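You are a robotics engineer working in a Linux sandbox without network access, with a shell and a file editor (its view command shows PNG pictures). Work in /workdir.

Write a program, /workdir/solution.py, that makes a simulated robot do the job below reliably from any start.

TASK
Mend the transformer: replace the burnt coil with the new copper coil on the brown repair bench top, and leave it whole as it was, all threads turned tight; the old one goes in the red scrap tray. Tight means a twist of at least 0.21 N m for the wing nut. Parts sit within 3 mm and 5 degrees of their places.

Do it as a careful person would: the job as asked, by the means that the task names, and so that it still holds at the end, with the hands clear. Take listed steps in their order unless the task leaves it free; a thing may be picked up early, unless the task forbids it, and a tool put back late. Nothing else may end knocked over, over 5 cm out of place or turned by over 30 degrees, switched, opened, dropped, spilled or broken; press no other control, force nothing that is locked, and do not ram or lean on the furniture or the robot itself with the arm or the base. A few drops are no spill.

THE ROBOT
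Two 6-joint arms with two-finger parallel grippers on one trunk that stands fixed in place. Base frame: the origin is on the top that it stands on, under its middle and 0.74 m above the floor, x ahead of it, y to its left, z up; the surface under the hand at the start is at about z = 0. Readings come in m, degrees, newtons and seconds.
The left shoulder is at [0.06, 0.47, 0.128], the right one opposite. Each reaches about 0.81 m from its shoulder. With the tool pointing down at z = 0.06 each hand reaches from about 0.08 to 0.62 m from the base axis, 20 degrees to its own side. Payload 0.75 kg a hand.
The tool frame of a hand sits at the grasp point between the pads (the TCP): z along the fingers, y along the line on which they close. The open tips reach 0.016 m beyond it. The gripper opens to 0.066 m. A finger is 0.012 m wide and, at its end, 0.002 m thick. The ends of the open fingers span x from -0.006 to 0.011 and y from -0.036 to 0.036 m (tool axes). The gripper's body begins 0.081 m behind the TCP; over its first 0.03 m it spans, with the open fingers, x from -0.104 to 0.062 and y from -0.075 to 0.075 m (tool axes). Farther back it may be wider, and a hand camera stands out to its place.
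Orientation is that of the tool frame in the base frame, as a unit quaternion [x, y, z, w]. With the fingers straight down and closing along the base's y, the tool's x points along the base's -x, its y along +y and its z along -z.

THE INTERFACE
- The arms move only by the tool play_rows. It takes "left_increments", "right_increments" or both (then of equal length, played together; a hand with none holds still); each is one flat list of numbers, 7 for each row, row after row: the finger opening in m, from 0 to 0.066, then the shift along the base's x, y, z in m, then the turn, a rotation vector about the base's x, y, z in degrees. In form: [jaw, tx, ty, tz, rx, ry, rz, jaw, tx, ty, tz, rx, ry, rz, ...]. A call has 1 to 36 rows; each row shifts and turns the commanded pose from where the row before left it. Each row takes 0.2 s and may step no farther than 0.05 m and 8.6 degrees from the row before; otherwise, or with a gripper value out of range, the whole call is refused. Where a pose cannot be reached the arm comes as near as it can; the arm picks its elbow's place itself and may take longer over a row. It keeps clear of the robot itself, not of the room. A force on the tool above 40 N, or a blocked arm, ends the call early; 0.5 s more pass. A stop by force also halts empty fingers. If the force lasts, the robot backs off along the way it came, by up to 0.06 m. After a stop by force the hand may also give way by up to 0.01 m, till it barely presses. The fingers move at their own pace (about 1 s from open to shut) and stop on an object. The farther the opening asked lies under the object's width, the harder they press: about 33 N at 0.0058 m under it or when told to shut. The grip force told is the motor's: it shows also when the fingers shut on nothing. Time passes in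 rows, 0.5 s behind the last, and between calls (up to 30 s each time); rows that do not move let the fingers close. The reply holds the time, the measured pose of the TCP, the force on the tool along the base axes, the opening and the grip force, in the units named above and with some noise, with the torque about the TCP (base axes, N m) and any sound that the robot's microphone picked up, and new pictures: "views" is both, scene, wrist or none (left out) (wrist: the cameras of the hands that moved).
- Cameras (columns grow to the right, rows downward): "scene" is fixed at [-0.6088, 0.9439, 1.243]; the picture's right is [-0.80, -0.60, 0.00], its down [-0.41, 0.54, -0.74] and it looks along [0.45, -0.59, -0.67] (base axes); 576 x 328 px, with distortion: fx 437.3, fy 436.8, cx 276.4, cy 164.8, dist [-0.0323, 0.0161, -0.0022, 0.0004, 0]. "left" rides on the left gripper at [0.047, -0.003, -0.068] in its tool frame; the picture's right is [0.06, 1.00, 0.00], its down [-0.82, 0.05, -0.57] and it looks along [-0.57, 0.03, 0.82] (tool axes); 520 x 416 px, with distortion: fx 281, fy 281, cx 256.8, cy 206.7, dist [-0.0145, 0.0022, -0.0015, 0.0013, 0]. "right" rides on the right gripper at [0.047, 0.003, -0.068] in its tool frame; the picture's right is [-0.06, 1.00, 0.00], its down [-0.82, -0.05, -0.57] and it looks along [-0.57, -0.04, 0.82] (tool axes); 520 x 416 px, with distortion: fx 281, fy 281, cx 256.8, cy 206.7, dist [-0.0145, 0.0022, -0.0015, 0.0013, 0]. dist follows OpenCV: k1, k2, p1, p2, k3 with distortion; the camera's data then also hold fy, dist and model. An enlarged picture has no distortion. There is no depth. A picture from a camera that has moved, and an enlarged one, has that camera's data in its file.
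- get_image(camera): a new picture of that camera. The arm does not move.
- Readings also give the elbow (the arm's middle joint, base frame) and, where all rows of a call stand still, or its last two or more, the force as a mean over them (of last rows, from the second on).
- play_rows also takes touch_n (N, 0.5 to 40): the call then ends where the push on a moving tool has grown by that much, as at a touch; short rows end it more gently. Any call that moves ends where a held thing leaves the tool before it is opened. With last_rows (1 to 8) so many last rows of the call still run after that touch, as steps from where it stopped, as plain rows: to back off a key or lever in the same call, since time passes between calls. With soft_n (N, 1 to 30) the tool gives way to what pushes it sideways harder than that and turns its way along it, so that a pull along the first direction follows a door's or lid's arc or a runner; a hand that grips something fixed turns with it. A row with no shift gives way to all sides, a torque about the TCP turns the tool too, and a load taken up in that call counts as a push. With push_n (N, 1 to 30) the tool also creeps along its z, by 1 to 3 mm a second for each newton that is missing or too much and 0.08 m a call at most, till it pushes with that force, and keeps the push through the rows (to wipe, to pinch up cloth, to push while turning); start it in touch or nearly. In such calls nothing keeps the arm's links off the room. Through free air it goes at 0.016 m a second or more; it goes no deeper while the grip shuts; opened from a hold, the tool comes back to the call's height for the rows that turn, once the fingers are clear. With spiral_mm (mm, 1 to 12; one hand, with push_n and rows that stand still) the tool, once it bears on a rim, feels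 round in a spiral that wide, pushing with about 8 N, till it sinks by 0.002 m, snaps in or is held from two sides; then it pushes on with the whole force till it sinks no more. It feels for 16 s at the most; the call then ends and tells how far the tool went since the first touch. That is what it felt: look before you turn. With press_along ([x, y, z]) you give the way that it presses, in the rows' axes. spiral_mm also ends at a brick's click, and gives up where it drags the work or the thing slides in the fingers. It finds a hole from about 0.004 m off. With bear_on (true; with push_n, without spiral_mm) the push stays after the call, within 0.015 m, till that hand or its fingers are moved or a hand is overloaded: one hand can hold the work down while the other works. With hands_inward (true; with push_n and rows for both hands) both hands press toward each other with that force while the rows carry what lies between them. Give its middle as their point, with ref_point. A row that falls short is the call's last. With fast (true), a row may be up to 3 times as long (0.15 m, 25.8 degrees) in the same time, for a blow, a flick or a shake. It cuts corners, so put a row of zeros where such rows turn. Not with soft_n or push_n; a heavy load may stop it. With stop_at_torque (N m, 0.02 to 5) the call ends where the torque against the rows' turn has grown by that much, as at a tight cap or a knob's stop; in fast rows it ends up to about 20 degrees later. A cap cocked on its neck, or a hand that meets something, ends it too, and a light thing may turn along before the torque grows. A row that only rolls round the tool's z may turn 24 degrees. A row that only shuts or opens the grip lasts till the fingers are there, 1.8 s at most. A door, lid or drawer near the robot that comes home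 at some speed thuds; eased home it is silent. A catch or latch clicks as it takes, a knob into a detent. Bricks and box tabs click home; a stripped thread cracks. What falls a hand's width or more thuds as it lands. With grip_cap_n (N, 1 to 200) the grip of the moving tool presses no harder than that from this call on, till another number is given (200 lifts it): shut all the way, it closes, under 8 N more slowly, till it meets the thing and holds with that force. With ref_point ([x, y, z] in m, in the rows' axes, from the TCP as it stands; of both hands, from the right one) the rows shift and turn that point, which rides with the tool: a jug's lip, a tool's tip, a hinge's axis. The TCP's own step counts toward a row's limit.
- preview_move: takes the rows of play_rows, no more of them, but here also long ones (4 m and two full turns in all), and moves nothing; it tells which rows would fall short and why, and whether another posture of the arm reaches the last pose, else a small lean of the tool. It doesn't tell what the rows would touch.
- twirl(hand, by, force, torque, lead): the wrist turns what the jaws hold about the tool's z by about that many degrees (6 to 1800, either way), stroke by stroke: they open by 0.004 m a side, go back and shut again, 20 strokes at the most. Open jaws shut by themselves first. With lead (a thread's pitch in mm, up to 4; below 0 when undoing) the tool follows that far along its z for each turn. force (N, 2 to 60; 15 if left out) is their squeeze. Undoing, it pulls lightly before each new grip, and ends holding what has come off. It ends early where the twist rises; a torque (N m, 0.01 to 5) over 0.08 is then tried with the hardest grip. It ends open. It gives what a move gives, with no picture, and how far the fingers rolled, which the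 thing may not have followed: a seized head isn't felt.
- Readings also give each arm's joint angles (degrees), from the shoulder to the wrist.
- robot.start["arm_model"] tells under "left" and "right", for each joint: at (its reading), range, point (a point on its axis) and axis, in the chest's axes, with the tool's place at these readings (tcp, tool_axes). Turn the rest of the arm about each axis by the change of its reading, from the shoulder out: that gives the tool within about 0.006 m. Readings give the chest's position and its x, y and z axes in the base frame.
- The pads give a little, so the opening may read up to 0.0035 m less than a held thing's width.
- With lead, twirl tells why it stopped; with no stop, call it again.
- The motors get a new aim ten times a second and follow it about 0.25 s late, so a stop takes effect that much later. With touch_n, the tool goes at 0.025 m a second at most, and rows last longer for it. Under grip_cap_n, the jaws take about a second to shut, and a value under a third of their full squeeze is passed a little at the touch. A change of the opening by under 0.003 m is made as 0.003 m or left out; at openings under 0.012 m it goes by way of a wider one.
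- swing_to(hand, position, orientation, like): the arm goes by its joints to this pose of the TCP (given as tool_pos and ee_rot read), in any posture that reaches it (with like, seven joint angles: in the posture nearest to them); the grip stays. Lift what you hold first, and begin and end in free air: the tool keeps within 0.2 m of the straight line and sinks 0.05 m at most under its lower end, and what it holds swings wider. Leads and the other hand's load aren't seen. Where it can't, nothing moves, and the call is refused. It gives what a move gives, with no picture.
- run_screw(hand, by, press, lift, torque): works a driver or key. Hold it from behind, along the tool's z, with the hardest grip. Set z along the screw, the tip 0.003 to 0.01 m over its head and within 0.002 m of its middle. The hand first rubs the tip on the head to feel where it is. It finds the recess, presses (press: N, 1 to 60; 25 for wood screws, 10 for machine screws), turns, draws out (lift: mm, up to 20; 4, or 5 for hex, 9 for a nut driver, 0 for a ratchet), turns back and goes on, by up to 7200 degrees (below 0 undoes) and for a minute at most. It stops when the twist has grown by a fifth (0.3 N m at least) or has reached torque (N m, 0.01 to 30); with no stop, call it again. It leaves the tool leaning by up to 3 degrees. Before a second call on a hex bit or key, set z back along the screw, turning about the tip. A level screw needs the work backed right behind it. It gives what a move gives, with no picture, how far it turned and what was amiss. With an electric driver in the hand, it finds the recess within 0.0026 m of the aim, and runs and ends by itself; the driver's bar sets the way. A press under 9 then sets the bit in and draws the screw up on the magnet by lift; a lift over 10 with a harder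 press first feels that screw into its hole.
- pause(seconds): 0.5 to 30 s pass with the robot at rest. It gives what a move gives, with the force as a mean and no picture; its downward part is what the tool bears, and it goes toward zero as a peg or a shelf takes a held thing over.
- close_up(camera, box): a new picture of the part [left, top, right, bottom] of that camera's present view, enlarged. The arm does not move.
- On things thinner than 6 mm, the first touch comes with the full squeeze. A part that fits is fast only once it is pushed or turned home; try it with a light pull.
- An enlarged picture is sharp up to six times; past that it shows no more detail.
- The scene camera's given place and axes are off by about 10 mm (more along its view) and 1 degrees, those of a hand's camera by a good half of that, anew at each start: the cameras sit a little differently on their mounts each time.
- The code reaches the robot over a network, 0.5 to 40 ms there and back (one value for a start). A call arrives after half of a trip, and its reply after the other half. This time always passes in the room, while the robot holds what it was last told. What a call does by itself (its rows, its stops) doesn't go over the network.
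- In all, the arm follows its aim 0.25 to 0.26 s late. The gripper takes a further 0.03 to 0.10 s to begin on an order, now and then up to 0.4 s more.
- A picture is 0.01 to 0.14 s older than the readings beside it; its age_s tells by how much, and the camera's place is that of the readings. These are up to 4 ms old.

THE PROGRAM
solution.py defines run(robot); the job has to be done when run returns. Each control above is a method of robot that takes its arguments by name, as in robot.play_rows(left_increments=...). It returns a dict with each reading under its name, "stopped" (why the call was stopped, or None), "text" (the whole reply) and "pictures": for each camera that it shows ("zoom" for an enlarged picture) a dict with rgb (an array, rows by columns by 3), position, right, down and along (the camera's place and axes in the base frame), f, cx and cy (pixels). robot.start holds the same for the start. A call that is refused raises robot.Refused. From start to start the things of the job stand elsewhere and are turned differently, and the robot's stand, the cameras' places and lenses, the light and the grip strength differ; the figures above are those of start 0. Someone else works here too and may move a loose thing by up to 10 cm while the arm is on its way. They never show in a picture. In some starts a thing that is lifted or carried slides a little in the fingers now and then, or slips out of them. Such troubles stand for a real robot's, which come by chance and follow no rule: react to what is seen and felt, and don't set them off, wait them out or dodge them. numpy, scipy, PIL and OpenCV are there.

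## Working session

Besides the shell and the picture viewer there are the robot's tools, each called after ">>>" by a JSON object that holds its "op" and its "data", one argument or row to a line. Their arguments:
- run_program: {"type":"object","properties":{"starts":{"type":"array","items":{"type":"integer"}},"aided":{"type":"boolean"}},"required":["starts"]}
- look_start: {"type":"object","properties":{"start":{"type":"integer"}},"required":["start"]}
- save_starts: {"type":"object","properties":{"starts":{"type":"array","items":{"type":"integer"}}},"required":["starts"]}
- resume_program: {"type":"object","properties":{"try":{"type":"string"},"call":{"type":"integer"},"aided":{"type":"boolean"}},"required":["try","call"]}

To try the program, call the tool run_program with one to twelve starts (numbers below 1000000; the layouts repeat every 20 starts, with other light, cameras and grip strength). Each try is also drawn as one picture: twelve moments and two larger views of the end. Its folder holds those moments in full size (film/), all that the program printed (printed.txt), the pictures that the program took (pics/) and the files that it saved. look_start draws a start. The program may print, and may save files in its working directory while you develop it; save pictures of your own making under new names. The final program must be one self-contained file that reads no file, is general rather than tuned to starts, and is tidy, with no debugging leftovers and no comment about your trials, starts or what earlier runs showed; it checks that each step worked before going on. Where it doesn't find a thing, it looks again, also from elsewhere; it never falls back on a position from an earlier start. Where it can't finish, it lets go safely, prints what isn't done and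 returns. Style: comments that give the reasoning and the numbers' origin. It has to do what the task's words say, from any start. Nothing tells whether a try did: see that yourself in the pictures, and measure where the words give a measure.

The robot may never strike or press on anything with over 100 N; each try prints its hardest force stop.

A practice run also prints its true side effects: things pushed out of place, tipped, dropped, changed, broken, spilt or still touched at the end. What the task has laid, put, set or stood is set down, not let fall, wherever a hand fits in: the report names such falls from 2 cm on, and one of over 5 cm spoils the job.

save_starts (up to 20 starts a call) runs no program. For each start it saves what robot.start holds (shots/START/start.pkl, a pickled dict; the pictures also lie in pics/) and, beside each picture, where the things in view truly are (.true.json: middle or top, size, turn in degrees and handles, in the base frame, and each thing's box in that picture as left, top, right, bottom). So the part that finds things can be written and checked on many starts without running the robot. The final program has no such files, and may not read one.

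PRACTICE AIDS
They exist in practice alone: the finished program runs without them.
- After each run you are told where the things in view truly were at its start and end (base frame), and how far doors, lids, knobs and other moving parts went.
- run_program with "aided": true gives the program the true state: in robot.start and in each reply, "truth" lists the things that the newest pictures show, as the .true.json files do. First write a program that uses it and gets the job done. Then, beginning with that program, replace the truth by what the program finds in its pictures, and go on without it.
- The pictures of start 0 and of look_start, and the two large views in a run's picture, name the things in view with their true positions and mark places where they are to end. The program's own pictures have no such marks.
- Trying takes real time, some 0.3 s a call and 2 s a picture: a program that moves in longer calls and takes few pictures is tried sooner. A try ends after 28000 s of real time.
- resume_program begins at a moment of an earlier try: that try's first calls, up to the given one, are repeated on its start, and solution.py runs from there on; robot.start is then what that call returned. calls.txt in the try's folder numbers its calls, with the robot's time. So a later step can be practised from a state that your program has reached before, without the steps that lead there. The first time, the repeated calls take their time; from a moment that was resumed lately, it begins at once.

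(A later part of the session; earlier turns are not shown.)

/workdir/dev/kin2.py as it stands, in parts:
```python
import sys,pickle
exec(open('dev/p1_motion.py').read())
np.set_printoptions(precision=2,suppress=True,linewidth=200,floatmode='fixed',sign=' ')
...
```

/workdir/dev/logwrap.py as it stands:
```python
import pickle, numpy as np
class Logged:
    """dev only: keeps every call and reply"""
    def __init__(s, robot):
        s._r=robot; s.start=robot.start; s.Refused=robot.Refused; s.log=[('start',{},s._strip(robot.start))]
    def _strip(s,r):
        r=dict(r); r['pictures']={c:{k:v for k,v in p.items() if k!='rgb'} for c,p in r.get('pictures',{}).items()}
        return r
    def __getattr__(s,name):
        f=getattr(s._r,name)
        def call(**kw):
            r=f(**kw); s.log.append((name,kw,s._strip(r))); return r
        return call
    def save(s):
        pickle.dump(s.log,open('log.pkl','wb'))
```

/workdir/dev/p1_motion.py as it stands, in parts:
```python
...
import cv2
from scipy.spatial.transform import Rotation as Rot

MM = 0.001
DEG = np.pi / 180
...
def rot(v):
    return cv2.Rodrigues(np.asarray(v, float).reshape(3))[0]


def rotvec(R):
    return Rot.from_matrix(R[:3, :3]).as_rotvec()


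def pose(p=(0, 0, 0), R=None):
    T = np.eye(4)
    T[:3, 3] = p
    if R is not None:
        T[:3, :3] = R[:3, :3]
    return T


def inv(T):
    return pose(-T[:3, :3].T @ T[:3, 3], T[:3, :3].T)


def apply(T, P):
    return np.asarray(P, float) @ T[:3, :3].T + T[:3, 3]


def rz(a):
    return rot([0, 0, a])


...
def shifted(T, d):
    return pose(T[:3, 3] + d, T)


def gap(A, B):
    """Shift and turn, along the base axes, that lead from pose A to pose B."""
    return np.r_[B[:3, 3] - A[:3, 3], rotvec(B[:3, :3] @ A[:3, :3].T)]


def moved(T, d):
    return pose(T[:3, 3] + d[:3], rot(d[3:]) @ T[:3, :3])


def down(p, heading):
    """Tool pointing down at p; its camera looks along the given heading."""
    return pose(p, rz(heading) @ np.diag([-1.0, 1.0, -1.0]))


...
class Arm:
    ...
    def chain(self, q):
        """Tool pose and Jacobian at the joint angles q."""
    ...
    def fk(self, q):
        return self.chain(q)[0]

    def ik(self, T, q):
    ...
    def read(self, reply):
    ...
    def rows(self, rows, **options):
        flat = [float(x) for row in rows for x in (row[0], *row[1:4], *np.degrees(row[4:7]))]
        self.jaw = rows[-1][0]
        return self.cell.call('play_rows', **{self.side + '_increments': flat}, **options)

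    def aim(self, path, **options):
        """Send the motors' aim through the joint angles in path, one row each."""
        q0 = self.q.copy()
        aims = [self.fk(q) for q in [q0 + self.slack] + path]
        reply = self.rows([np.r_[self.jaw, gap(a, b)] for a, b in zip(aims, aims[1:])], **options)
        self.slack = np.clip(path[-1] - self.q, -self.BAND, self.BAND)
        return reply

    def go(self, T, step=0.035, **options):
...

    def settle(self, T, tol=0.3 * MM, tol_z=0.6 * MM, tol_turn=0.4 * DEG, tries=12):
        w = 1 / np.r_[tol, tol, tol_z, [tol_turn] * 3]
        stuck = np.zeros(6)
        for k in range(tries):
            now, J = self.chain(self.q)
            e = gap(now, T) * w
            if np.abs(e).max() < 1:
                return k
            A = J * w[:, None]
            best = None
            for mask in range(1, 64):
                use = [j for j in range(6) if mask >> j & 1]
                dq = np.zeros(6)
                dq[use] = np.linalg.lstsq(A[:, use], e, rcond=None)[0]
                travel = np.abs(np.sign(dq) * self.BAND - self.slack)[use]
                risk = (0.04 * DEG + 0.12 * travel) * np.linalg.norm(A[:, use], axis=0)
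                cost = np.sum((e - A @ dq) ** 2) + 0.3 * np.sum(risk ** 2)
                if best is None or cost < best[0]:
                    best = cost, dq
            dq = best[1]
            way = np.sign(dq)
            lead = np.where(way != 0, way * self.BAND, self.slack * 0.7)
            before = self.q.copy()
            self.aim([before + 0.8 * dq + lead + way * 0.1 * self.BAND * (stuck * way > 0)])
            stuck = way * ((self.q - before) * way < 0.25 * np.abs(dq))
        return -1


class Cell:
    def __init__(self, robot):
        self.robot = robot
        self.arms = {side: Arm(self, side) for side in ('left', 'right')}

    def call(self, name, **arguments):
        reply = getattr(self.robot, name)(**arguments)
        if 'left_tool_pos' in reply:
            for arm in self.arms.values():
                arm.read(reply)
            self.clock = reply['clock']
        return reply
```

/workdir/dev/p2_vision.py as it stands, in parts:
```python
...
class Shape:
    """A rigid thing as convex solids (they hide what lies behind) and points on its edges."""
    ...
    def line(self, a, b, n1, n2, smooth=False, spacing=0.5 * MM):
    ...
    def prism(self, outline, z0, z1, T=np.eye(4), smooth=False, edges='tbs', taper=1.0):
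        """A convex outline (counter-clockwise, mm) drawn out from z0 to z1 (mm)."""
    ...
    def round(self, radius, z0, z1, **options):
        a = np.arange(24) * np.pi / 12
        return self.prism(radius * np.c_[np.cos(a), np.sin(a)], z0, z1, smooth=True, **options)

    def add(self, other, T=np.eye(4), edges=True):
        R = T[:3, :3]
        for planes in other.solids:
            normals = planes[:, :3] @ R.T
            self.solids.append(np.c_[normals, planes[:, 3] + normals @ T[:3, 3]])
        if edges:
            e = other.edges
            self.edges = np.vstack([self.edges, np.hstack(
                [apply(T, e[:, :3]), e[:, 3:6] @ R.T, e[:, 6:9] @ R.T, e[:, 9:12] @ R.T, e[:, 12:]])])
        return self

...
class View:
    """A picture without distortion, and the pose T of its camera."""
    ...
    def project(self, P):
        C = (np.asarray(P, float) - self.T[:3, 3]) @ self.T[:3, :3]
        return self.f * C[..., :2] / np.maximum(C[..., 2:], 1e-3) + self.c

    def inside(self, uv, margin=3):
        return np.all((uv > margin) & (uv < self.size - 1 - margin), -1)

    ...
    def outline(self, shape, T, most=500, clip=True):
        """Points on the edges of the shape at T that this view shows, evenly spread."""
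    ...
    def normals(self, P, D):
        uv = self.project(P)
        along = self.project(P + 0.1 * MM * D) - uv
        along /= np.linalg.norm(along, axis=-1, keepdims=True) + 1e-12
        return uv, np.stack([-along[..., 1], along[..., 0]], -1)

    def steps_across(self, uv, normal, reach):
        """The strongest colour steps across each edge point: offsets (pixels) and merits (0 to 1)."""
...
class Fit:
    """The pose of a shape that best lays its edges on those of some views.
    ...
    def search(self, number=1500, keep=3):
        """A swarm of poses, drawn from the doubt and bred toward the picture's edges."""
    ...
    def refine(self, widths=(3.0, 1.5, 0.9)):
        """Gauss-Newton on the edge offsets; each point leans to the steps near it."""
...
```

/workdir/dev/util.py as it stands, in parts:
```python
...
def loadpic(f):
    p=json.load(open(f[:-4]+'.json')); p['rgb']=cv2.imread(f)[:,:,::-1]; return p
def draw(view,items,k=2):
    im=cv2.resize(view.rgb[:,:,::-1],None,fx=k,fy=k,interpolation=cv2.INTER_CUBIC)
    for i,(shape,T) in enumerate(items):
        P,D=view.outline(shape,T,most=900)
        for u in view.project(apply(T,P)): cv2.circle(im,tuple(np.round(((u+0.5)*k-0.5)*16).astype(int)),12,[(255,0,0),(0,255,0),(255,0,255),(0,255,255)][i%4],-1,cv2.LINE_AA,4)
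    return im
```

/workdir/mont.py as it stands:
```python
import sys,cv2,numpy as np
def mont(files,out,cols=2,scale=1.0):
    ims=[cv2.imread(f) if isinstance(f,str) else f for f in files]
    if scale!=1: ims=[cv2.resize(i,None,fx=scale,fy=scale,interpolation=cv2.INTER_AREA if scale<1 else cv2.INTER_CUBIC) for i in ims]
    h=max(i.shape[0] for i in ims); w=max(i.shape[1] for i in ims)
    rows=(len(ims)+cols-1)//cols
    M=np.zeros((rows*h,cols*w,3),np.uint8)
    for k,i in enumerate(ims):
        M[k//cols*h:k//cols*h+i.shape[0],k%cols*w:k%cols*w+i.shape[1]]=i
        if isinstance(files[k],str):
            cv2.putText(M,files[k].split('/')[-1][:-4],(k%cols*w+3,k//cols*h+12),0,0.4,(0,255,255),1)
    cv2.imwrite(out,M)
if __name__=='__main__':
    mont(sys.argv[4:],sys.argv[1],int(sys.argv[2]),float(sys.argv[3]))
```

View /workdir/pics/a.png

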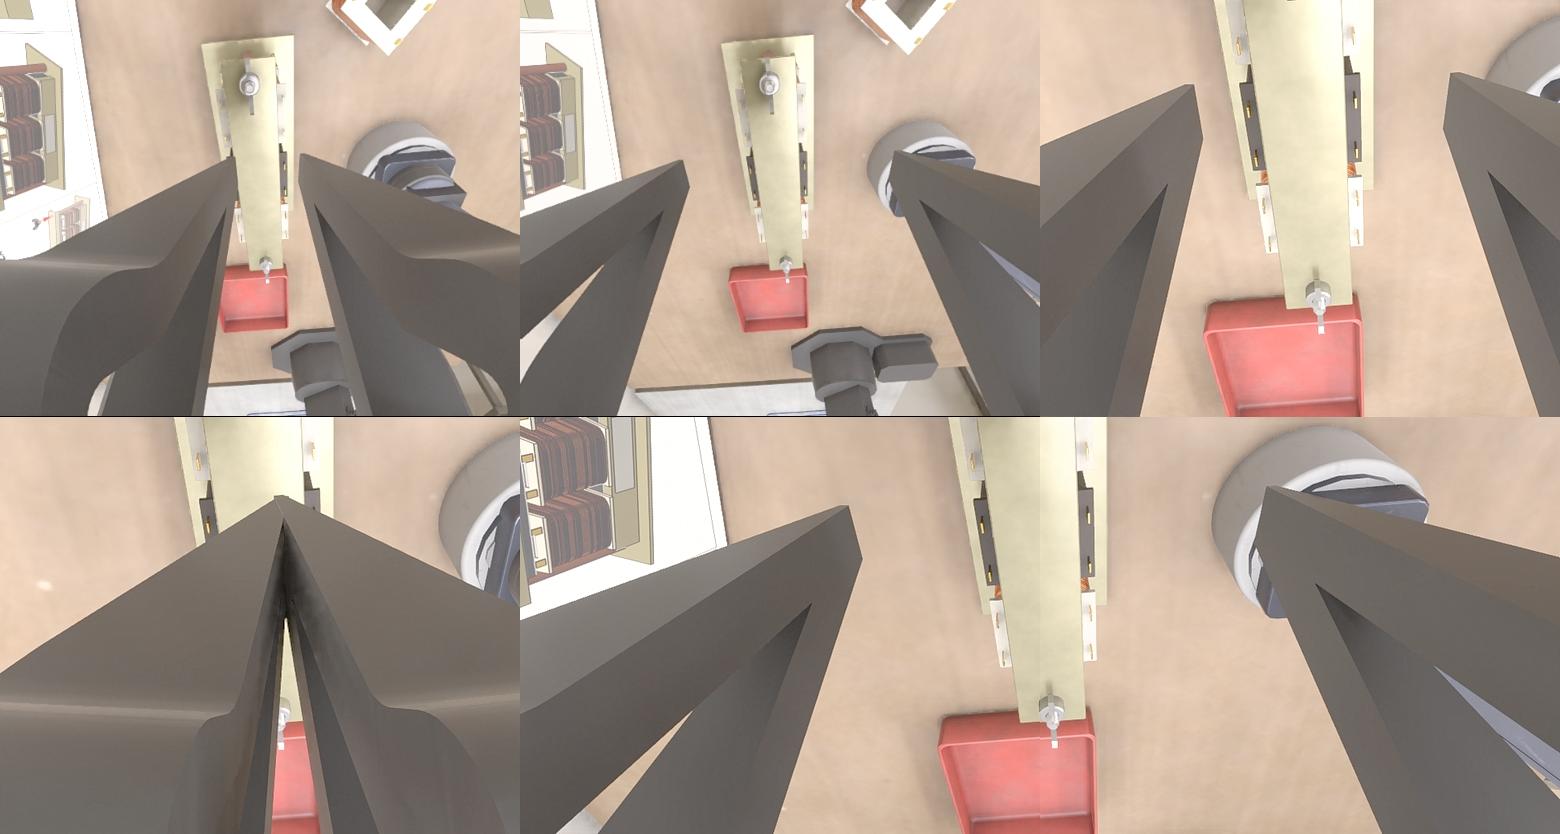

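```bash
cd /workdir; cat > dev/t6.py <<'EOF'
for f in ('p1_motion','p2_vision','model0','util'): exec(open(f'dev/{f}.py').read())
from scipy.optimize import least_squares
sets=[]
for run in sys.argv[1:]:
    log=pickle.load(open(run+'/log.pkl','rb')); fits=pickle.load(open(run+'/fits.pkl','rb'))
    class R: start=log[0][2]
    c=Cell(R); files=sorted(glob.glob(run+'/pics/*.png'))[3:]
    for s in ('right','left'):
        a=c.arms[s]
        fs=[f for f in fits if f['s']==s and f['match']>0.6]
        Xs=np.array([inv(f['T'])@f['read'] for f in fs]); X=pose(Xs[:,:3,3].mean(0),Rot.from_matrix(Xs[:,:3,:3]).mean().as_matrix())
        def res(p):
            out=[gap(a.fk(f['q']+p[:6]*DEG)@moved(np.eye(4),np.r_[p[6:9]*MM,p[9:12]*DEG]),f['true']@inv(X))/np.r_[[MM]*3,[DEG*0.5]*3] for f in fs]
            return np.r_[np.ravel(out),p[:6]*0.05,p[6:9]*0.03,p[9:12]*0.2]
        p=least_squares(res,np.zeros(12)).x; M=moved(np.eye(4),np.r_[p[6:9]*MM,p[9:12]*DEG])@X
        vs=[];k=0
        for n,kw,r in log[1:]:
            if r['pictures']:
                f=files[k];k+=1
                if kw['camera']==s: vs.append((View(loadpic(f)),w[s],f))
            if 'left_tool_pos' in r: w={h:r[h+'_grip_width'] for h in ('left','right')}
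        vs=vs[-9:]; print([(round(v[1],4),v[2][-12:-4]) for v in vs])
        sets.append((M,vs))
# params: A(3) A'dy B(3) P2(x,y) P3(x,y), per set 6
def lines(p):
    A=p[:3];A2=A+[0,p[3],0];B=p[4:7]
    return [(A,B),(A2,np.r_[p[7:9],-12]),(B,np.r_[p[9:11],-35])]
def cam(p,i): d=p[11+6*i:17+6*i]; return moved(np.eye(4),np.r_[d[:3]*MM,d[3:]*DEG])@sets[i][0]
def world(P,w,sg): return (P*MM+[0,w/2,0])*[1,sg,1]
picks=[(1,-1,[(153,85),(147,85),(163,136)],None,None),(1,1,[(411,73),(417,73),(404,127)],None,None),(7,-1,[(328,89),(322,89),(342,141)],(0,202),(244,416)),(8,1,[(227,69),(234,70),(216,123)],(520,143),(346,416)),(5,-1,[(281,80),(276,79),None],(0,256),(270,416)),(5,1,[(282,80),(288,80),None],(520,185),(321,416))]
def pri(p): return np.r_[np.concatenate([p[11+6*i:17+6*i]/[0.3,0.3,6,0.1,0.1,0.6] for i in range(len(sets))]),(max(p[2],p[6])-16)*30]
def dist(a,b,u):
    n=(b-a)[::-1]*[1,-1]; return (u-a)@n/np.linalg.norm(n)
def r0(p):
    o=[]
    for k,sg,pts,o2,o3 in picks:
        v,w,_=sets[0][1][k]; v.T=cam(p,0); L=[[v.project(world(P,w,sg)) for P in l] for l in lines(p)]
        for u,e in zip(pts,(L[0][0],L[1][0],L[0][1])):
            if u: o+=list(e-u)
        if o2: o+=[dist(*L[1],np.array(o2)),dist(*L[2],np.array(o3))]
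    return np.r_[o,pri(p)]
p=np.r_[6,0,16,1.5,-6,0,16,10,20,-10,2,np.zeros(6*len(sets))]
r=least_squares(r0,p,loss='soft_l1'); p=r.x; print(p[:17],r.fun[:36])
def shape(p,w):
    S=Shape()
    for sg in (-1,1):
        for a,b in lines(p): S.line(world(a,w,sg),world(b,w,sg),(1,0,0),(0,0,-1))
    return S
for i,(M,vs) in enumerate(sets[1:],1):
    v,w,_=vs[6]; v.T=M
    F=Fit(shape(p,w),[v],np.eye(4),[1*MM,1*MM,5*MM,0.2*DEG,0.2*DEG,0.6*DEG]).search(); d=gap(np.eye(4),inv(F.T)); p[11+6*i:17+6*i]=np.r_[d[:3]/MM,d[3:]/DEG]; print(F.match,p[11+6*i:17+6*i])
for reach in (8,5,3,3):
    obs=[]
    for i,(M,vs) in enumerate(sets):
        for v,w,f in vs:
            if w<0.01: continue
            v.T=cam(p,i)
            for sg in (-1,1):
                for j,(a,b) in enumerate(lines(p)):
                    t=np.linspace(0.12,0.88 if j==0 else 0.98,8 if j==0 else 20)[:,None]; P=world(a+t*(b-a),w,sg); D=np.tile(world(b,w,sg)-world(a,w,sg),(len(P),1))
                    uv,n=v.normals(P,D); o,m=v.steps_across(uv,n,reach); ok=v.inside(uv,8)&(m[:,0]>0.7)
                    if ok.any(): obs.append((i,v,w,sg,j,(uv+o[:,:1]*n)[ok]))
    def r1(p):
        o=[];L=lines(p);C=[cam(p,i) for i in range(len(sets))]
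        for i,v,w,sg,j,u in obs:
            v.T=C[i]; o.append(dist(*[v.project(world(P,w,sg)) for P in L[j]],u))
        return np.r_[np.concatenate(o)*0.7,pri(p)*1.0]
    r=least_squares(r1,p,loss='cauchy',f_scale=1.0); p=r.x
    print(p[:11],np.median(np.abs(r.fun)),len(r.fun)); 
print(p[11:].reshape(-1,6))
for i,(M,vs) in enumerate(sets): print(cam(p,i)[:3,3]*1000)
ims=[]
for i in (0,3):
    for k in (1,7,8):
        v,w,_=sets[i][1][k]; v.T=cam(p,i); ims.append(draw(v,[(shape(p,w),np.eye(4))],1))
mont(ims,'pics/a.png',3,0.8)
EOF
python3 dev/t6.py runs/008_start3 runs/008_start17
```

```text
[(0.04, '79_right'), (0.04, '080_zoom'), (0.02, '83_right'), (0.02, '084_zoom'), (0.0, '88_right'), (0.0, '089_zoom'), (0.0655, '92_right'), (0.0655, '093_zoom'), (0.0655, '094_zoom')]
[(0.04, '169_left'), (0.04, '170_zoom'), (0.02, '173_left'), (0.02, '174_zoom'), (0.0, '178_left'), (0.0, '179_zoom'), (0.0658, '182_left'), (0.0658, '183_zoom'), (0.0658, '184_zoom')]
[(0.04, '79_right'), (0.04, '080_zoom'), (0.02, '83_right'), (0.02, '084_zoom'), (0.0, '87_right'), (0.0, '088_zoom'), (0.0659, '92_right'), (0.0659, '093_zoom'), (0.0659, '094_zoom')]
[(0.04, '168_left'), (0.04, '169_zoom'), (0.02, '172_left'), (0.02, '173_zoom'), (0.0, '177_left'), (0.0, '178_zoom'), (0.0656, '181_left'), (0.0656, '182_zoom'), (0.0656, '183_zoom')]
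[  8.69   0.04  16.     0.94  -0.15  -0.36  15.09  14.81  12.17 -15.83   3.59   0.    -0.3    3.19   0.12   0.    -0.88] [-0.06 -0.49 -0.04 -0.25 -0.14  0.14  0.11  1.2   0.24  0.95 -0.29  0.11 -0.26 -0.7  -0.12 -0.47 -0.68 -2.   -0.52 -4.61  0.12  1.82 -0.73  0.57 -0.32  0.87 -1.11 -1.14 -0.02 -0.6  -1.07  0.64  0.84
 -0.86 -0.51 -0.62]
0.9164969587602954 [ 0.57  0.02  1.21  0.01 -0.26 -0.09]
0.9045246271620067 [ 0.51  0.26  2.06  0.15 -0.44  0.5 ]
0.9227134291401933 [ 0.37  0.14  0.61 -0.02 -0.27 -0.37]
[  8.78  -0.08  16.     1.59  -1.11  -0.18  15.88  14.3   13.98 -19.96   5.16] 0.12393199045738118 2191
[  8.83  -0.1   16.     1.51  -1.13  -0.17  15.93  14.31  14.01 -19.97   5.16] 0.1036492348170036 2146
[  8.82  -0.1   16.     1.57  -1.14  -0.16  15.98  14.32  14.   -19.97   5.15] 0.1010607471555549 2142
[  8.82  -0.1   16.     1.56  -1.14  -0.16  15.99  14.32  14.01 -19.97   5.15] 0.10248857653718305 2139
[[-0.07 -0.2   3.12  0.09 -0.02 -0.68]
 [ 0.15 -0.08  2.94 -0.1  -0.01 -0.08]
 [-0.   -0.04  4.13  0.12  0.02  0.38]
 [-0.05  0.14  2.3   0.    0.   -0.32]]
[ 46.07  -1.31 -63.87]
[ 51.69  -6.02 -72.07]
[ 41.22  -6.64 -62.52]
[ 51.33  -1.62 -67.75]
```

```bash
cd /workdir; python3 - <<'EOF'
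s=open('dev/p1_motion.py').read()
s=s[:s.index('\n\nclass Cell:')]
s=s.replace("from scipy.spatial.transform import Rotation as Rot","from scipy.spatial import ConvexHull\nfrom scipy.spatial.transform import Rotation as Rot")
s=s.replace("""            self.aim([before + 0.8 * dq + lead + way * 0.1 * self.BAND * (stuck * way > 0)])
""","""            push = before + 0.8 * dq + lead + way * 0.1 * self.BAND * (stuck * way > 0)
            self.aim([push, push])
""").replace("tries=12","tries=20")
open('dev/p1_motion.py','w').write(s)
s=open('dev/p2_vision.py').read()
s=s.replace("""    def add(self, other""","""    def hull(self, points):
        planes = np.unique(ConvexHull(points).equations.round(7), axis=0)
        self.solids.append(planes * [1, 1, 1, -1])
        return self

    def add(self, other""")
open('dev/p2_vision.py','w').write(s)
EOF
cat > dev/p3_parts.py <<'EOF'


# ---------------------------------------------------------------- the parts (mm)

def at(x, y=0.0, z=0.0, turn=0.0):
    return pose(np.array([x, y, z]) * MM, rz(turn))


STUD_X, STUD_TOP = 86, 114
COIL_Z, LEG_TOP, BAR_Z, CHANNEL_Z, NUT_Z = 26, 80, 80, 88, 99


def coil_shape():
    s = Shape().box((-23, 23), (-26, 26), (0, 2.5)).box((-23, 23), (-26, 26), (49.5, 52))
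    corners = ((1, 1), (-1, 1), (-1, -1), (1, -1))
    winding = [(a * 14.3 + 7.5 * np.cos(t), b * 17.3 + 7.5 * np.sin(t))
               for k, (a, b) in enumerate(corners) for t in (k + np.arange(5) / 4) * np.pi / 2]
    s.prism(winding, 2.5, 49.5, smooth=True, edges='s')
    bore = [np.array([a * 11.5, b * 14.5, 52]) * MM for a, b in corners]
    for k, (a, b) in enumerate(corners):
        s.line(bore[k - 1], bore[k], (0, 0, 1), (0, 0, 1))
        s.box((-2.5, 2.5), (-0.5, 0.5), (52, 59), T=at(13 * a, 23 * b), edges='ts')
    return s


def nut_shape():
    s = Shape().round(6.5, 0, 7)
    wing = [(5, 1.2), (11, 3.5), (16.3, 8.5), (16.4, 14), (14, 17), (10, 16), (5.5, 7.5)]
    for turn in (0, np.pi):
        s.prism(wing, -1.5, 1.5, T=pose(R=rz(turn) @ rot([np.pi / 2, 0, 0])))
    return s


def channel_shape():
    s = Shape().box((-100, 100), (-17.5, 17.5), (8, 11), edges='ts')
    for y in ((15, 17.5), (-17.5, -15)):
        s.box((-100, 100), y, (0, 8), edges='bs')
    return s


def stud_shape():
    s = Shape().round(5, 4.5, 92).round(3, 92, STUD_TOP - 1.5, edges='s')
    return s.round(3, STUD_TOP - 1.5, STUD_TOP, taper=2 / 3, edges='ts')


def leg_shape():
    return Shape().box((-11, 11), (-14, 14), (COIL_Z, LEG_TOP), edges='ts')


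def core_shape():
    s = Shape().box((-100, 100), (-42, 42), (0, 4.5)).box((-77, 77), (-14.5, 14.5), (4.5, COIL_Z), edges='')
    for y in ((14.5, 24.5), (-24.5, -14.5)):
        s.box((-80, 80), y, (4.5, COIL_Z))
    for end in (-1, 1):
        s.add(STUD, at(end * STUD_X)).add(COIL, at(end * 55, 0, COIL_Z))
    return s


def finger_shape(width):
    s = Shape()
    near, far, outer = (8.82, -0.1, 16), (-1.14, -0.16, 16), (8.82, 1.46, 16)
    for side in (-1, 1):
        def place(points):
            return (np.array(points, float) * MM + [0, width / 2, 0]) * [1, side, 1]
        for a, b in ((near, far), (outer, (14.32, 14.01, -12)), (far, (-19.97, 5.15, -35))):
            s.line(*place([a, b]), (1, 0, 0), (0, 0, -1))
        s.hull(place([near, far, outer, (-1.14, 1.46, 16)]
                     + [(x, y, -45) for x in (-23.7, 20.8) for y in (6.2, 28.8)]))
        s.hull(place([(x, y, z) for x in (-20, 22) for y in (8, 70) for z in (-50, -24)]))
    return s


COIL, NUT, CHANNEL, STUD, LEG = coil_shape(), nut_shape(), channel_shape(), stud_shape(), leg_shape()
BAR = Shape().box((-80, 80), (-14, 14), (0, 16))
CORE = core_shape()


# ---------------------------------------------------------------- calibration

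class Hand(Arm):
    """An arm whose true pose is kept known through its camera."""

    SPREAD = np.r_[np.array([1.0, 0.8, 0.8, 2.5, 1.5, 2.5]) * DEG, [5 * MM] * 3, [0.6 * DEG] * 3,
                   np.array([0.5, 0.5, 0.8]) * MM, [0.2 * DEG] * 3]

    def __init__(self, cell, side, first):
        super().__init__(cell, side)
        self.own = slice(first, first + 18)
        self.mount = inv(self.T) @ View(cell.robot.start['pictures'][side]).T
        self.seen_from = self.T
        self.held = None

    def fading(self, T):
        d = gap(self.seen_from, T)
        return np.exp(-np.linalg.norm(d[:3]) / 0.15 - np.linalg.norm(d[3:]) / (120 * DEG))

    def tool(self, state=None):
        e = (self.cell.state if state is None else state)[self.own]
        return moved(self.fk(self.q + e[:6]), e[12:] * self.fading(self.T))

    def eye(self, state=None):
        """The camera in the tool's frame."""
        return moved(self.mount, (self.cell.state if state is None else state)[self.own][6:12])

    def reading_for(self, T):
        e = self.cell.state[self.own]
        q = self.ik(moved(T, -e[12:] * self.fading(T)), self.q + e[:6])
        return self.fk(q - e[:6])

    def move(self, T, **options):
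        return self.go(self.reading_for(T), **options)

    def place(self, T, **options):
        if np.linalg.norm(gap(self.tool(), T)[:3]) > 4 * MM or np.linalg.norm(gap(self.tool(), T)[3:]) > 2 * DEG:
            self.move(T)
        return self.settle(self.reading_for(T), **options)

    def grip(self, width, **options):
        return self.rows([np.r_[width, np.zeros(6)]] * 2, **options)

    def look(self, point=None, times=2.0, whole=True):
        """New pictures: the whole view and, if a point is given, the part around it, enlarged."""
        self.cell.age(self)
        views = []
        if whole:
            views.append(View(self.cell.call('get_image', camera=self.side)['pictures'][self.side]))
        if point is not None:
            lens = self.cell.robot.start['pictures'][self.side]
            size = np.array(lens['rgb'].shape[1::-1])
            C = apply(inv(self.tool() @ self.eye()), point)
            half = size / times / 2
            middle = np.clip(lens['f'] * C[:2] / max(C[2], 0.01) + [lens['cx'], lens['cy']], half, size - half)
            box = [float(x) for x in np.r_[middle - half, middle + half]]
            views.append(View(self.cell.call('close_up', camera=self.side, box=box)['pictures']['zoom']))
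        return self.posed(views)

    def posed(self, views):
        cover = Shape().add(finger_shape(self.width), self.tool(), edges=False)
        if self.held is not None:
            cover.add(self.held.shape, self.tool() @ self.held.in_hand, edges=False)
        for view in views:
            view.T, view.cover = self.tool() @ self.eye(), cover
        return views

    def learn_mount(self, views):
        fingers = finger_shape(self.width)
        fingers.solids = []
        for view in views:
            view.T, view.cover = self.eye(), Shape()
        fit = self.cell.learn(fingers, views, lambda state: inv(self.eye(state)), np.zeros(3), 0.6)
        self.posed(views)
        return fit

    def learn_pose(self, views, least=0.4):
        cell = self.cell
        fit = cell.learn(cell.assembly(), views,
                         lambda state: inv(self.tool(state) @ self.eye(state)) @ cell.core(state),
                         self.tool()[:3, 3], least)
        self.posed(views)
        return fit


class Part:
    def __init__(self, name, shape, seat):
        self.name, self.shape, self.seat = name, shape, seat
        self.fitted = seat
        self.T = None
        self.in_hand = None


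class Cell:
    def __init__(self, robot):
        self.robot = robot
        self.hands = {'left': Hand(self, 'left', 0), 'right': Hand(self, 'right', 18)}
        self.state = np.zeros(42)
        self.doubt = np.diag(np.r_[Hand.SPREAD, Hand.SPREAD, 10 * MM, 10 * MM, 1 * MM,
                                   0.15 * DEG, 0.15 * DEG, 2 * DEG] ** 2)
        self.core_guess = np.eye(4)
        self.nuts = {end: Part('wing nut', NUT, at(end * STUD_X, 0, NUT_Z)) for end in (-1, 1)}
        self.channel = Part('clamp channel', CHANNEL, at(0, 0, CHANNEL_Z))
        self.bar = Part('laminated bar', BAR, at(0, 0, BAR_Z))
        self.burnt = Part('burnt coil', COIL, at(0, 0, COIL_Z))
        self.new = Part('new coil', COIL, at(0, 0, COIL_Z))
        self.new.fitted = None
        self.parts = [*self.nuts.values(), self.channel, self.bar, self.burnt, self.new]

    def call(self, name, **arguments):
        reply = getattr(self.robot, name)(**arguments)
        if 'left_tool_pos' in reply:
            for hand in self.hands.values():
                hand.read(reply)
            self.clock = reply['clock']
        return reply

    def core(self, state=None):
        return moved(self.core_guess, (self.state if state is None else state)[36:])

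    def assembly(self, without=None):
        s = Shape().add(CORE)
        if self.bar.fitted is None:
            for x in (-55, 0, 55):
                s.add(LEG, at(x))
        for part in self.parts:
            if part.fitted is not None and part is not without:
                s.add(part.shape, part.fitted, edges=part.shape is not NUT)
        return s

    def age(self, hand):
        keep = np.ones(42)
        rest = slice(hand.own.start + 12, hand.own.stop)
        keep[rest] = 0.95 * hand.fading(hand.T)
        fresh = np.zeros(42)
        fresh[rest] = (1 - keep[rest] ** 2) * Hand.SPREAD[12:] ** 2
        self.state = self.state * keep
        self.doubt = self.doubt * np.outer(keep, keep) + np.diag(fresh)
        hand.seen_from = hand.T

    def learn(self, shape, views, in_camera, pivot, least):
        """Fit a shape whose pose in the camera's frame follows from the state, and update that."""
        camera = views[0].T
        guess = camera @ in_camera(self.state)

        def offset(state):
            D = camera @ in_camera(state) @ inv(guess)
            return np.r_[apply(D, pivot) - pivot, rotvec(D)]

        def slopes(state):
            x = offset(state)
            return x, np.array([offset(state + 1e-5 * e) - x for e in np.eye(42)]).T / 1e-5

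        x, G = slopes(self.state)
        spread = 2 * G @ self.doubt @ G.T + np.diag(np.r_[[0.7 * MM] * 3, [0.3 * DEG] * 3] ** 2)
        fit = Fit(shape, views[:1], guess, spread, pivot).search()
        if len(views) > 1:
            fit.views = views
            fit.refine()
        fit.good = fit.match >= least and fit.count >= 40
        if fit.good:
            total = np.linalg.inv(fit.cov)
            floor = np.linalg.inv(np.eye(6) + (total - fit.weight) @ np.diag(np.r_[[0.05 * MM] * 3, [0.04 * DEG] * 3] ** 2))
            H, b = floor @ (total - fit.weight), floor @ total @ fit.x
            before, weight = self.state, np.linalg.inv(self.doubt)
            for k in range(3):
                if k:
                    x, G = slopes(self.state)
                self.doubt = np.linalg.inv(weight + G.T @ H @ G)
                self.state = self.state + self.doubt @ (G.T @ (b - H @ x) - weight @ (self.state - before))
        return fit
EOF
cat > dev/devhead.py <<'EOF'


import sys; sys.path.insert(0,'/workdir/dev')
from logwrap import Logged
np.set_printoptions(precision=2,suppress=True,linewidth=200)
def draw(view,items,k=1):
    im=cv2.resize(view.rgb[:,:,::-1],None,fx=k,fy=k,interpolation=cv2.INTER_CUBIC)
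    for i,(shape,T) in enumerate(items):
        P,D=view.outline(shape,T,most=400)
        for u in view.project(apply(T,P)): cv2.circle(im,tuple(np.round(((u+0.5)*k-0.5)*16).astype(int)),10,[(255,0,0),(0,255,0),(255,0,255),(0,255,255)][i%4],-1,cv2.LINE_AA,4)
    return im
def mmdeg(x): return np.r_[x[:3]/MM,x[3:]/DEG]
def snap(c,name,point,times=6,cam='scene'):
    v=View(c.robot.start['pictures']['scene']) if not hasattr(c,'sv') else c.sv
    c.sv=v; half=v.size/times/2; m=np.clip(v.project(point),half,v.size-half)
    r=c.call('close_up',camera='scene',box=[float(x) for x in np.r_[m-half,m+half]]); cv2.imwrite(name+'.png',r['pictures']['zoom']['rgb'][:,:,::-1])
def truth(c,name):
    r=c.call('get_image',camera='scene')
    return [(t['centre'],t['yaw'],t['tilt']) for t in r['truth'] if t['name']==name]
EOF
cat > dev/exp.py <<'EOF'

def run(robot):
    core=[t for t in robot.start['truth'] if t['name']=='clamp channel'][0]['centre']
    robot=Logged(robot); c=Cell(robot); c.core_guess=pose([core[0]+0.005,core[1]-0.005,0],rz(-np.pi/2))
    try:
        for s,sg in (('left',1),('right',-1)):
            a=c.hands[s]; a.go(shifted(a.T,[-0.03,0,0.03])); a.go(down([0.2,sg*0.3,0.3],-sg*np.pi/2))
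        a=c.hands['right']; H=np.pi/2
        nutp=lambda z: apply(c.core(),[0.086,0,z])
        a.move(down(nutp(0.22),H))
        vs=a.look(); vs+=a.look(apply(a.tool(),[0,0.04,0]),2,False)+a.look(apply(a.tool(),[0,-0.04,0]),2,False)
        f=a.learn_mount(vs); print('mount',f.match,mmdeg(c.state[24:30]),mmdeg(np.sqrt(np.diag(c.doubt))[24:30]))
        f=a.learn_pose(vs); print('pose',f.match,mmdeg(f.x))
        for h in (70,-70,0):
            a.move(down(nutp(0.16),H+h*DEG)); f=a.learn_pose(a.look()); print('pose',f.match,mmdeg(f.x))
        print('mount',mmdeg(c.state[24:30]),mmdeg(np.sqrt(np.diag(c.doubt))[24:30]),'core',c.core()[:3,3]*1000,c.state[18:24]/DEG)
        a.jaw=0.045
        for z in (0.14,0.119,0.119):
            T=c.core()@down([0.086,0,z],np.pi-np.pi/2*(-1)); 
            n=a.place(T); vs=a.look(nutp(0.107),3); f=a.learn_pose(vs); print('pose',n,f.match,mmdeg(f.x),mmdeg(gap(a.tool(),T)),a.q/DEG)
        cv2.imwrite('a0.png',draw(vs[1],[(c.assembly(),c.core()),(NUT,c.core()@c.nuts[1].seat)]))
        snap(c,'a1',nutp(0.115))
        pickle.dump((c.state,c.doubt,c.core_guess),open('state.pkl','wb'))
        T0=a.tool()
        r=a.grip(0.025); print(a.width,a.squeeze,mmdeg(gap(T0,a.tool())))
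        r=c.call('twirl',hand='right',by=-720,force=15,lead=-1.0); print(r['text'][:600],r['stopped'],{k:v for k,v in r.items() if not k.startswith(('left','right','chest','text','truth'))})
        print(a.width,a.q/DEG,mmdeg(gap(T0,a.tool())))
        vs=a.look(nutp(0.107),3); cv2.imwrite('a2.png',vs[1].rgb[:,:,::-1]);snap(c,'a3',nutp(0.115))
        print(truth(c,'wing nut'))
    finally:
        robot.save()
import pickle
EOF
cat > mk.sh <<'EOF'
cat dev/p1_motion.py dev/p2_vision.py dev/p3_parts.py $(ls dev/p4*.py dev/p5*.py 2>/dev/null) dev/devhead.py dev/exp.py > solution.py
EOF
sh mk.sh; python3 -c "import solution"
```

```text
(no output)
```

>>> {"op": "run_program", "data": {
  "starts": [3],
  "aided": true
}}

```text
start 3: the program ran to its end; ended at 128 s after 51 calls; force stops 0; side effects: trafo nut2 is still touched; picture: runs/009_start3/film.png
truly, at the start (base frame, m): copper coil middle [0.155, 0.015, 0.056], turned -90.0 degrees; copper coil middle [0.052, -0.159, 0.03], turned -130.0 degrees; copper coil middle [0.155, -0.095, 0.056], turned -90.0 degrees; laminated bar middle [0.155, -0.04, 0.088], turned -90.0 degrees; clamp channel middle [0.155, -0.04, 0.093], turned -90.0 degrees; wing nut middle [0.155, 0.046, 0.107], turned -90.0 degrees; wing nut middle [0.155, -0.126, 0.107], turned -90.0 degrees; burnt coil middle [0.155, -0.04, 0.056], turned -90.0 degrees; red scrap tray top [0.185, 0.235, 0.004], turned -90.0 degrees; leaflet middle [0.406, -0.135, 0.133], turned -106.0 degrees; red scrap tray middle [0.185, 0.235, 0.015], turned -90.0 degrees; transformer core middle [0.155, -0.04, 0.057], turned -90.0 degrees
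truly, at the end (base frame, m): copper coil middle [0.155, 0.015, 0.056], turned -90.0 degrees; copper coil middle [0.052, -0.159, 0.03], turned -130.0 degrees; copper coil middle [0.155, -0.095, 0.056], turned -90.0 degrees; laminated bar middle [0.155, -0.04, 0.088], turned -90.0 degrees; clamp channel middle [0.155, -0.04, 0.094], turned -90.0 degrees; wing nut middle [0.155, 0.046, 0.107], turned -90.0 degrees; wing nut middle [0.155, -0.126, 0.108], turned 145.0 degrees; burnt coil middle [0.155, -0.04, 0.056], turned -90.0 degrees; red scrap tray top [0.185, 0.235, 0.004], turned -90.0 degrees; transformer core middle [0.155, -0.04, 0.057], turned -90.0 degrees; leaflet middle [0.406, -0.135, 0.133], turned -106.0 degrees; red scrap tray middle [0.185, 0.235, 0.015], turned -90.0 degrees
mount 0.951278202683449 [-0.91 -4.03  5.14  0.11 -0.3  -0.61] [0.13 0.22 0.14 0.11 0.12 0.09]
pose 0.761618460187379 [-1.16  4.18 -2.47 -0.85 -2.07  2.32]
pose 0.7753544100342401 [ 0.41  1.43  0.95 -0.14  0.31 -0.08]
pose 0.743951604812761 [-0.68  0.14 -0.01 -0.44 -0.15  0.1 ]
pose 0.7361707011928358 [-0.12  0.04 -0.07  0.09 -0.07 -0.18]
mount [-0.99 -4.22  5.09 -0.01 -0.24 -0.67] [0.1  0.18 0.12 0.09 0.09 0.08] core [154.94 -37.88  -0.33] [-0.61 -0.26  0.09  2.18 -0.44  1.32]
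pose 11 0.7116192215353604 [ 0.1   0.19  0.21  0.06  0.11 -0.04] [-0.26 -0.11  0.42  0.04  0.13 -0.04] [  75.25    2.63  104.22   -2.29   73.7  -106.89]
pose 2 0.7013966213010286 [-0.14 -0.08 -0.11  0.14  0.02 -0.01] [-0.06 -0.2  -0.44  0.1  -0.11  0.03] [  75.14    3.91  106.71   -2.04   69.97 -107.09]
pose 9 0.7062275285216794 [ 0.3  -0.17  0.45  0.1   0.01 -0.11] [ 0.41 -0.56  0.18  0.27 -0.22 -0.08] [  75.14    3.99  106.65   -1.94   70.1  -107.1 ]
0.0316 32.0 [ 0.18 -0.29  1.02 -0.23  0.15 -0.  ]
clock: 128.2
left_tool_pos: [0.1976, 0.3046, 0.3108]
left_ee_rot: [0.707, 0.707, -0.015, -0.007]
left_wrist_force: [0.4, 0.5, 1.2]
left_mean force: [-0.24, 0.3, -0.12]
left_torque: [-0.01, 0.0, 0.01]
left_grip_width: 0.0661
left_gripper_force: 0.1
left_joint angles: [48.6, -24.5, 0.0, 98.1, 1.9, 107.1, -40.8]
left_elbow: [0.013, 0.523, 0.4259]
right_tool_pos: [0.1592, -0.1256, 0.1165]
right_ee_rot: [0.997, -0.075, 0.018, 0.016]
right_wrist_force: [-2.0, -6.0, -0.1]
right_mean force: [-1.72, -6.36, 0.09]
right_torque: [0.21, -0.13, 0.0]
right_grip_width: 0.0116
right_gripper_force: 14.8
right_j the grip shut on nothing {'stopped': 'the grip shut on nothing', 'clock': 128.2, 'fingers rolled': -221.0, 'strokes': 3, 'pictures': {}}
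0.0116 [ 75.24   4.52 106.25  -2.52  70.66 -95.32] [  1.28  -0.24  -1.33  -0.8   -0.47 -11.49]
[([0.155, 0.046, 0.107], -90.0, 0), ([0.155, -0.126, 0.108], 145.0, 0)]
```

```bash
cd /workdir; R=runs/009_start3; python3 mont.py pics/a.png 2 1 $R/a0.png $R/a1.png $R/a2.png $R/a3.png; tail -8 $R/calls.txt; python3 -c "
import pickle
for n,kw,r in pickle.load(open('$R/log.pkl','rb')):
    if n=='twirl': print(r['text'][550:])"
```

```text
44 49.6 s close_up
45 50.2 s close_up
46 52.0 s play_rows
47 128.2 s twirl
48 128.3 s get_image
49 128.3 s close_up
50 128.4 s close_up
51 128.4 s get_image
ip_width: 0.0116
right_gripper_force: 14.8
right_joint angles: [75.2, 4.5, 0.0, 106.3, -2.5, 70.7, -95.3]
right_elbow: [0.0809, -0.39, 0.422]
chest position: [-0.0, -0.0001, 0.128]
chest axes: [[1.0, 0.0, 0.0], [0.0, 1.0, 0.0], [0.0, 0.0, 1.0]]
fingers rolled: -221.0
strokes: 3
stopped: the grip shut on nothing
```

View /workdir/pics/a.png

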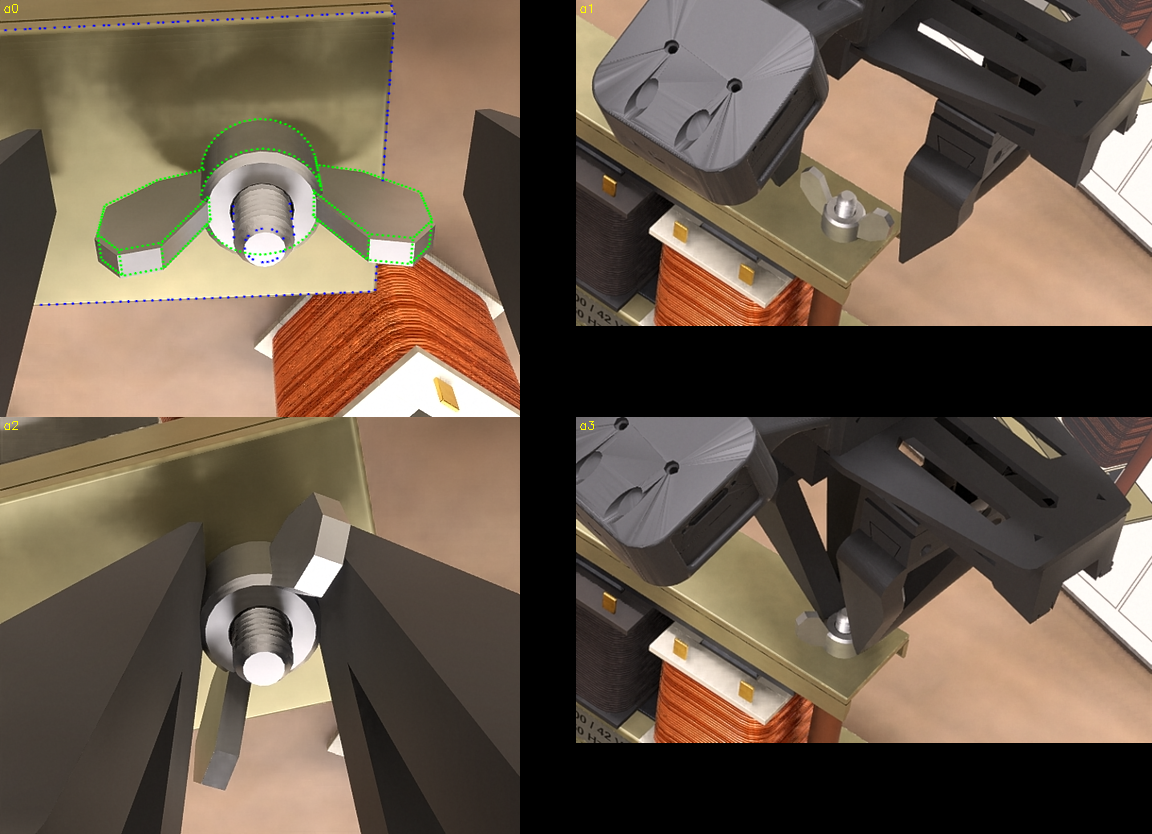

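```bash
cd /workdir; cat > dev/kin3.py <<'EOF'
import sys,pickle
exec(open('dev/p1_motion.py').read())
from scipy.optimize import least_squares
np.set_printoptions(precision=2,suppress=True,linewidth=200)
for run in sys.argv[1:]:
  log=pickle.load(open(run+'/log.pkl','rb'))
  class R: start=log[0][2]
  class c: robot=R
  for hand in ('right','left'):
    a=Arm(c,hand); T0=a.T.copy(); D=np.eye(4); data=[]
    for n,kw,r in log[1:]:
        if hand+'_increments' not in kw: continue
        for row in np.reshape(kw[hand+'_increments'],(-1,7)): D=moved(D,np.r_[row[1:4],np.radians(row[4:])])
        q0=a.q.copy(); a.read(r); data.append((D,a.q.copy(),a.q-q0,a.chain(a.q)[1],a.T))
    S=np.array([np.sign(d[2])*(np.abs(d[2])>0.2*DEG) for d in data])
    def lag(p):
        C0=moved(down(T0[:3,3],0),np.r_[p[:3]*MM,p[3:6]*DEG])
        return np.array([np.linalg.solve(J,gap(T,pose(C0[:3,3]+D[:3,3],D[:3,:3]@C0[:3,:3]))) for D,q,dq,J,T in data])/DEG
    def res(p): return np.r_[((lag(p)-p[6:12]-S*p[12:18])*np.abs(S)).ravel(),p[6:12]*[3,.3,.3,1,.3,3],p[:3]*0.05]
    r=least_squares(res,np.zeros(18),loss='soft_l1',f_scale=0.2); e=r.fun[:S.size].reshape(-1,6)
    print(run[5:],hand,'start offset',r.x[:6],'centre',r.x[6:12],'band',r.x[12:],'rms',np.sqrt((e**2).sum(0)/np.abs(S).sum(0)))
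EOF
python3 dev/kin3.py runs/005_start3 runs/005_start13 runs/006_start3 runs/008_start17
```

```text
005_start3 right start offset [-1.52  0.31  6.73  0.33 -0.33  0.15] centre [ 0.07 -0.63 -0.52  0.   -0.13  0.  ] band [0.13 0.94 0.44 0.18 0.24 0.21] rms [0.12 0.22 0.26 0.14 0.22 0.17]
005_start3 left start offset [-1.31 -0.06  9.79 -0.26 -0.38 -0.14] centre [ 0.08 -0.92 -0.9  -0.01  0.45 -0.  ] band [0.2  1.12 0.58 0.16 0.31 0.25] rms [0.11 0.34 0.37 0.13 0.25 0.19]
005_start13 right start offset [-2.   -0.96  6.9   0.5  -0.14  0.17] centre [ 0.03 -0.76 -0.42  0.02 -0.13  0.  ] band [0.13 0.94 0.48 0.18 0.27 0.19] rms [0.1  0.17 0.16 0.13 0.2  0.18]
005_start13 left start offset [-0.87  0.4   6.17 -0.38 -0.26 -0.09] centre [ 0.04 -0.84 -0.22  0.08 -0.4  -0.  ] band [0.15 0.99 0.49 0.13 0.24 0.23] rms [0.08 0.26 0.24 0.13 0.22 0.18]
006_start3 right start offset [-1.84 -0.84  4.94  0.65 -0.36 -0.  ] centre [ 0.01 -0.82 -0.04  0.29 -0.4  -0.  ] band [0.13 0.89 0.37 0.07 0.21 0.12] rms [0.17 0.3  0.33 0.14 0.2  0.22]
006_start3 left start offset [-0.92  0.17  6.41 -0.28 -0.34 -0.06] centre [-0.   -1.1  -0.25 -0.1  -0.25  0.  ] band [0.15 1.07 0.38 0.13 0.16 0.12] rms [0.14 0.27 0.27 0.11 0.24 0.14]
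008_start17 right start offset [-1.39 -2.17  6.71  0.4  -0.26  0.15] centre [ 0.01 -1.01 -0.18  0.01 -0.15  0.  ] band [0.17 0.91 0.47 0.02 0.25 0.31] rms [0.22 0.27 0.26 0.11 0.27 0.27]
008_start17 left start offset [-0.37  0.21  9.07 -0.26 -0.18  0.1 ] centre [-0.01 -0.89 -0.69 -0.06  0.03  0.  ] band [0.2  1.06 0.62 0.06 0.18 0.22] rms [0.12 0.53 0.43 0.14 0.3  0.17]
```

```bash
cd /workdir; cat > dev/exp.py <<'EOF'

def run(robot):
    robot=Logged(robot); c=Cell(robot)
    try:
        a=c.hands['right']
        r=robot.preview_move(right_increments=[0.066,0,0,0,0,0,0]); print({k:v for k,v in r.items()})
        st={'C':a.T.copy()}
        def goto(T,n=1,**kw):
            d=gap(st['C'],T); n=max(n,int(np.ceil(np.linalg.norm(d[:3])/0.03)),int(np.ceil(np.linalg.norm(d[3:])/0.13))); st['C']=T
            return a.rows([np.r_[a.jaw,d/n]]*n+[np.r_[a.jaw,np.zeros(6)]],**kw)
        def probe(name):
            C=st['C']; qc=a.ik(C,a.q); L=[]
            for s in (1,-1,1,-1):
                w=s*np.array([1,-1,1,1,1,1])*2*DEG
                goto(a.fk(qc+w),3); L.append(qc+w-a.q)
            goto(C); L=np.array(L)/DEG
            print(name,'centre',L.mean(0),'band',(L[::2].mean(0)-L[1::2].mean(0))/2)
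        probe('start')
        for h in (90,0,180):
            T=down([0.2,-0.25,0.15],h*DEG)
            r=c.call('swing_to',hand='right',position=[float(x) for x in T[:3,3]],orientation=[float(x) for x in Rot.from_matrix(T[:3,:3]).as_quat()]); st['C']=T
            print(r['clock'],mmdeg(gap(T,a.T)),r['stopped']); probe('swing')
        T=down([0.2,-0.25,0.15],90*DEG); goto(T); probe('rolled by rows')
        a.grip(0.0)
        goto(shifted(T,[0,0,-0.11])); print(mmdeg(gap(st['C'],a.T)),a.force)
        r=goto(shifted(T,[0,0,-0.16]),10,touch_n=5); print(r['text'][-200:],r['stopped'],a.T[:3,3]*1000,a.force, [k for k in r if not k.startswith(('left','right'))])
        c.call('pause',seconds=1); print(a.T[:3,3]*1000,a.force)
        st['C']=a.T.copy(); goto(shifted(st['C'],[0,0,0.05])); probe('after touch')
        for pn in (3,8):
            goto(shifted(st['C'],[0,0,-0.04])); print(a.T[:3,3]*1000)
            r=a.rows([np.r_[0,np.zeros(6)]]*10,push_n=pn); print(r['clock'],r['stopped'],a.T[:3,3]*1000,a.force,[k for k in r if not k.startswith(('left','right'))])
            c.call('pause',seconds=1); print(a.T[:3,3]*1000,a.force)
            st['C']=a.T.copy(); goto(shifted(st['C'],[0,0,0.05])); probe('after push')
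    finally:
        robot.save()
EOF
sh mk.sh
```

```text
(no output)
```

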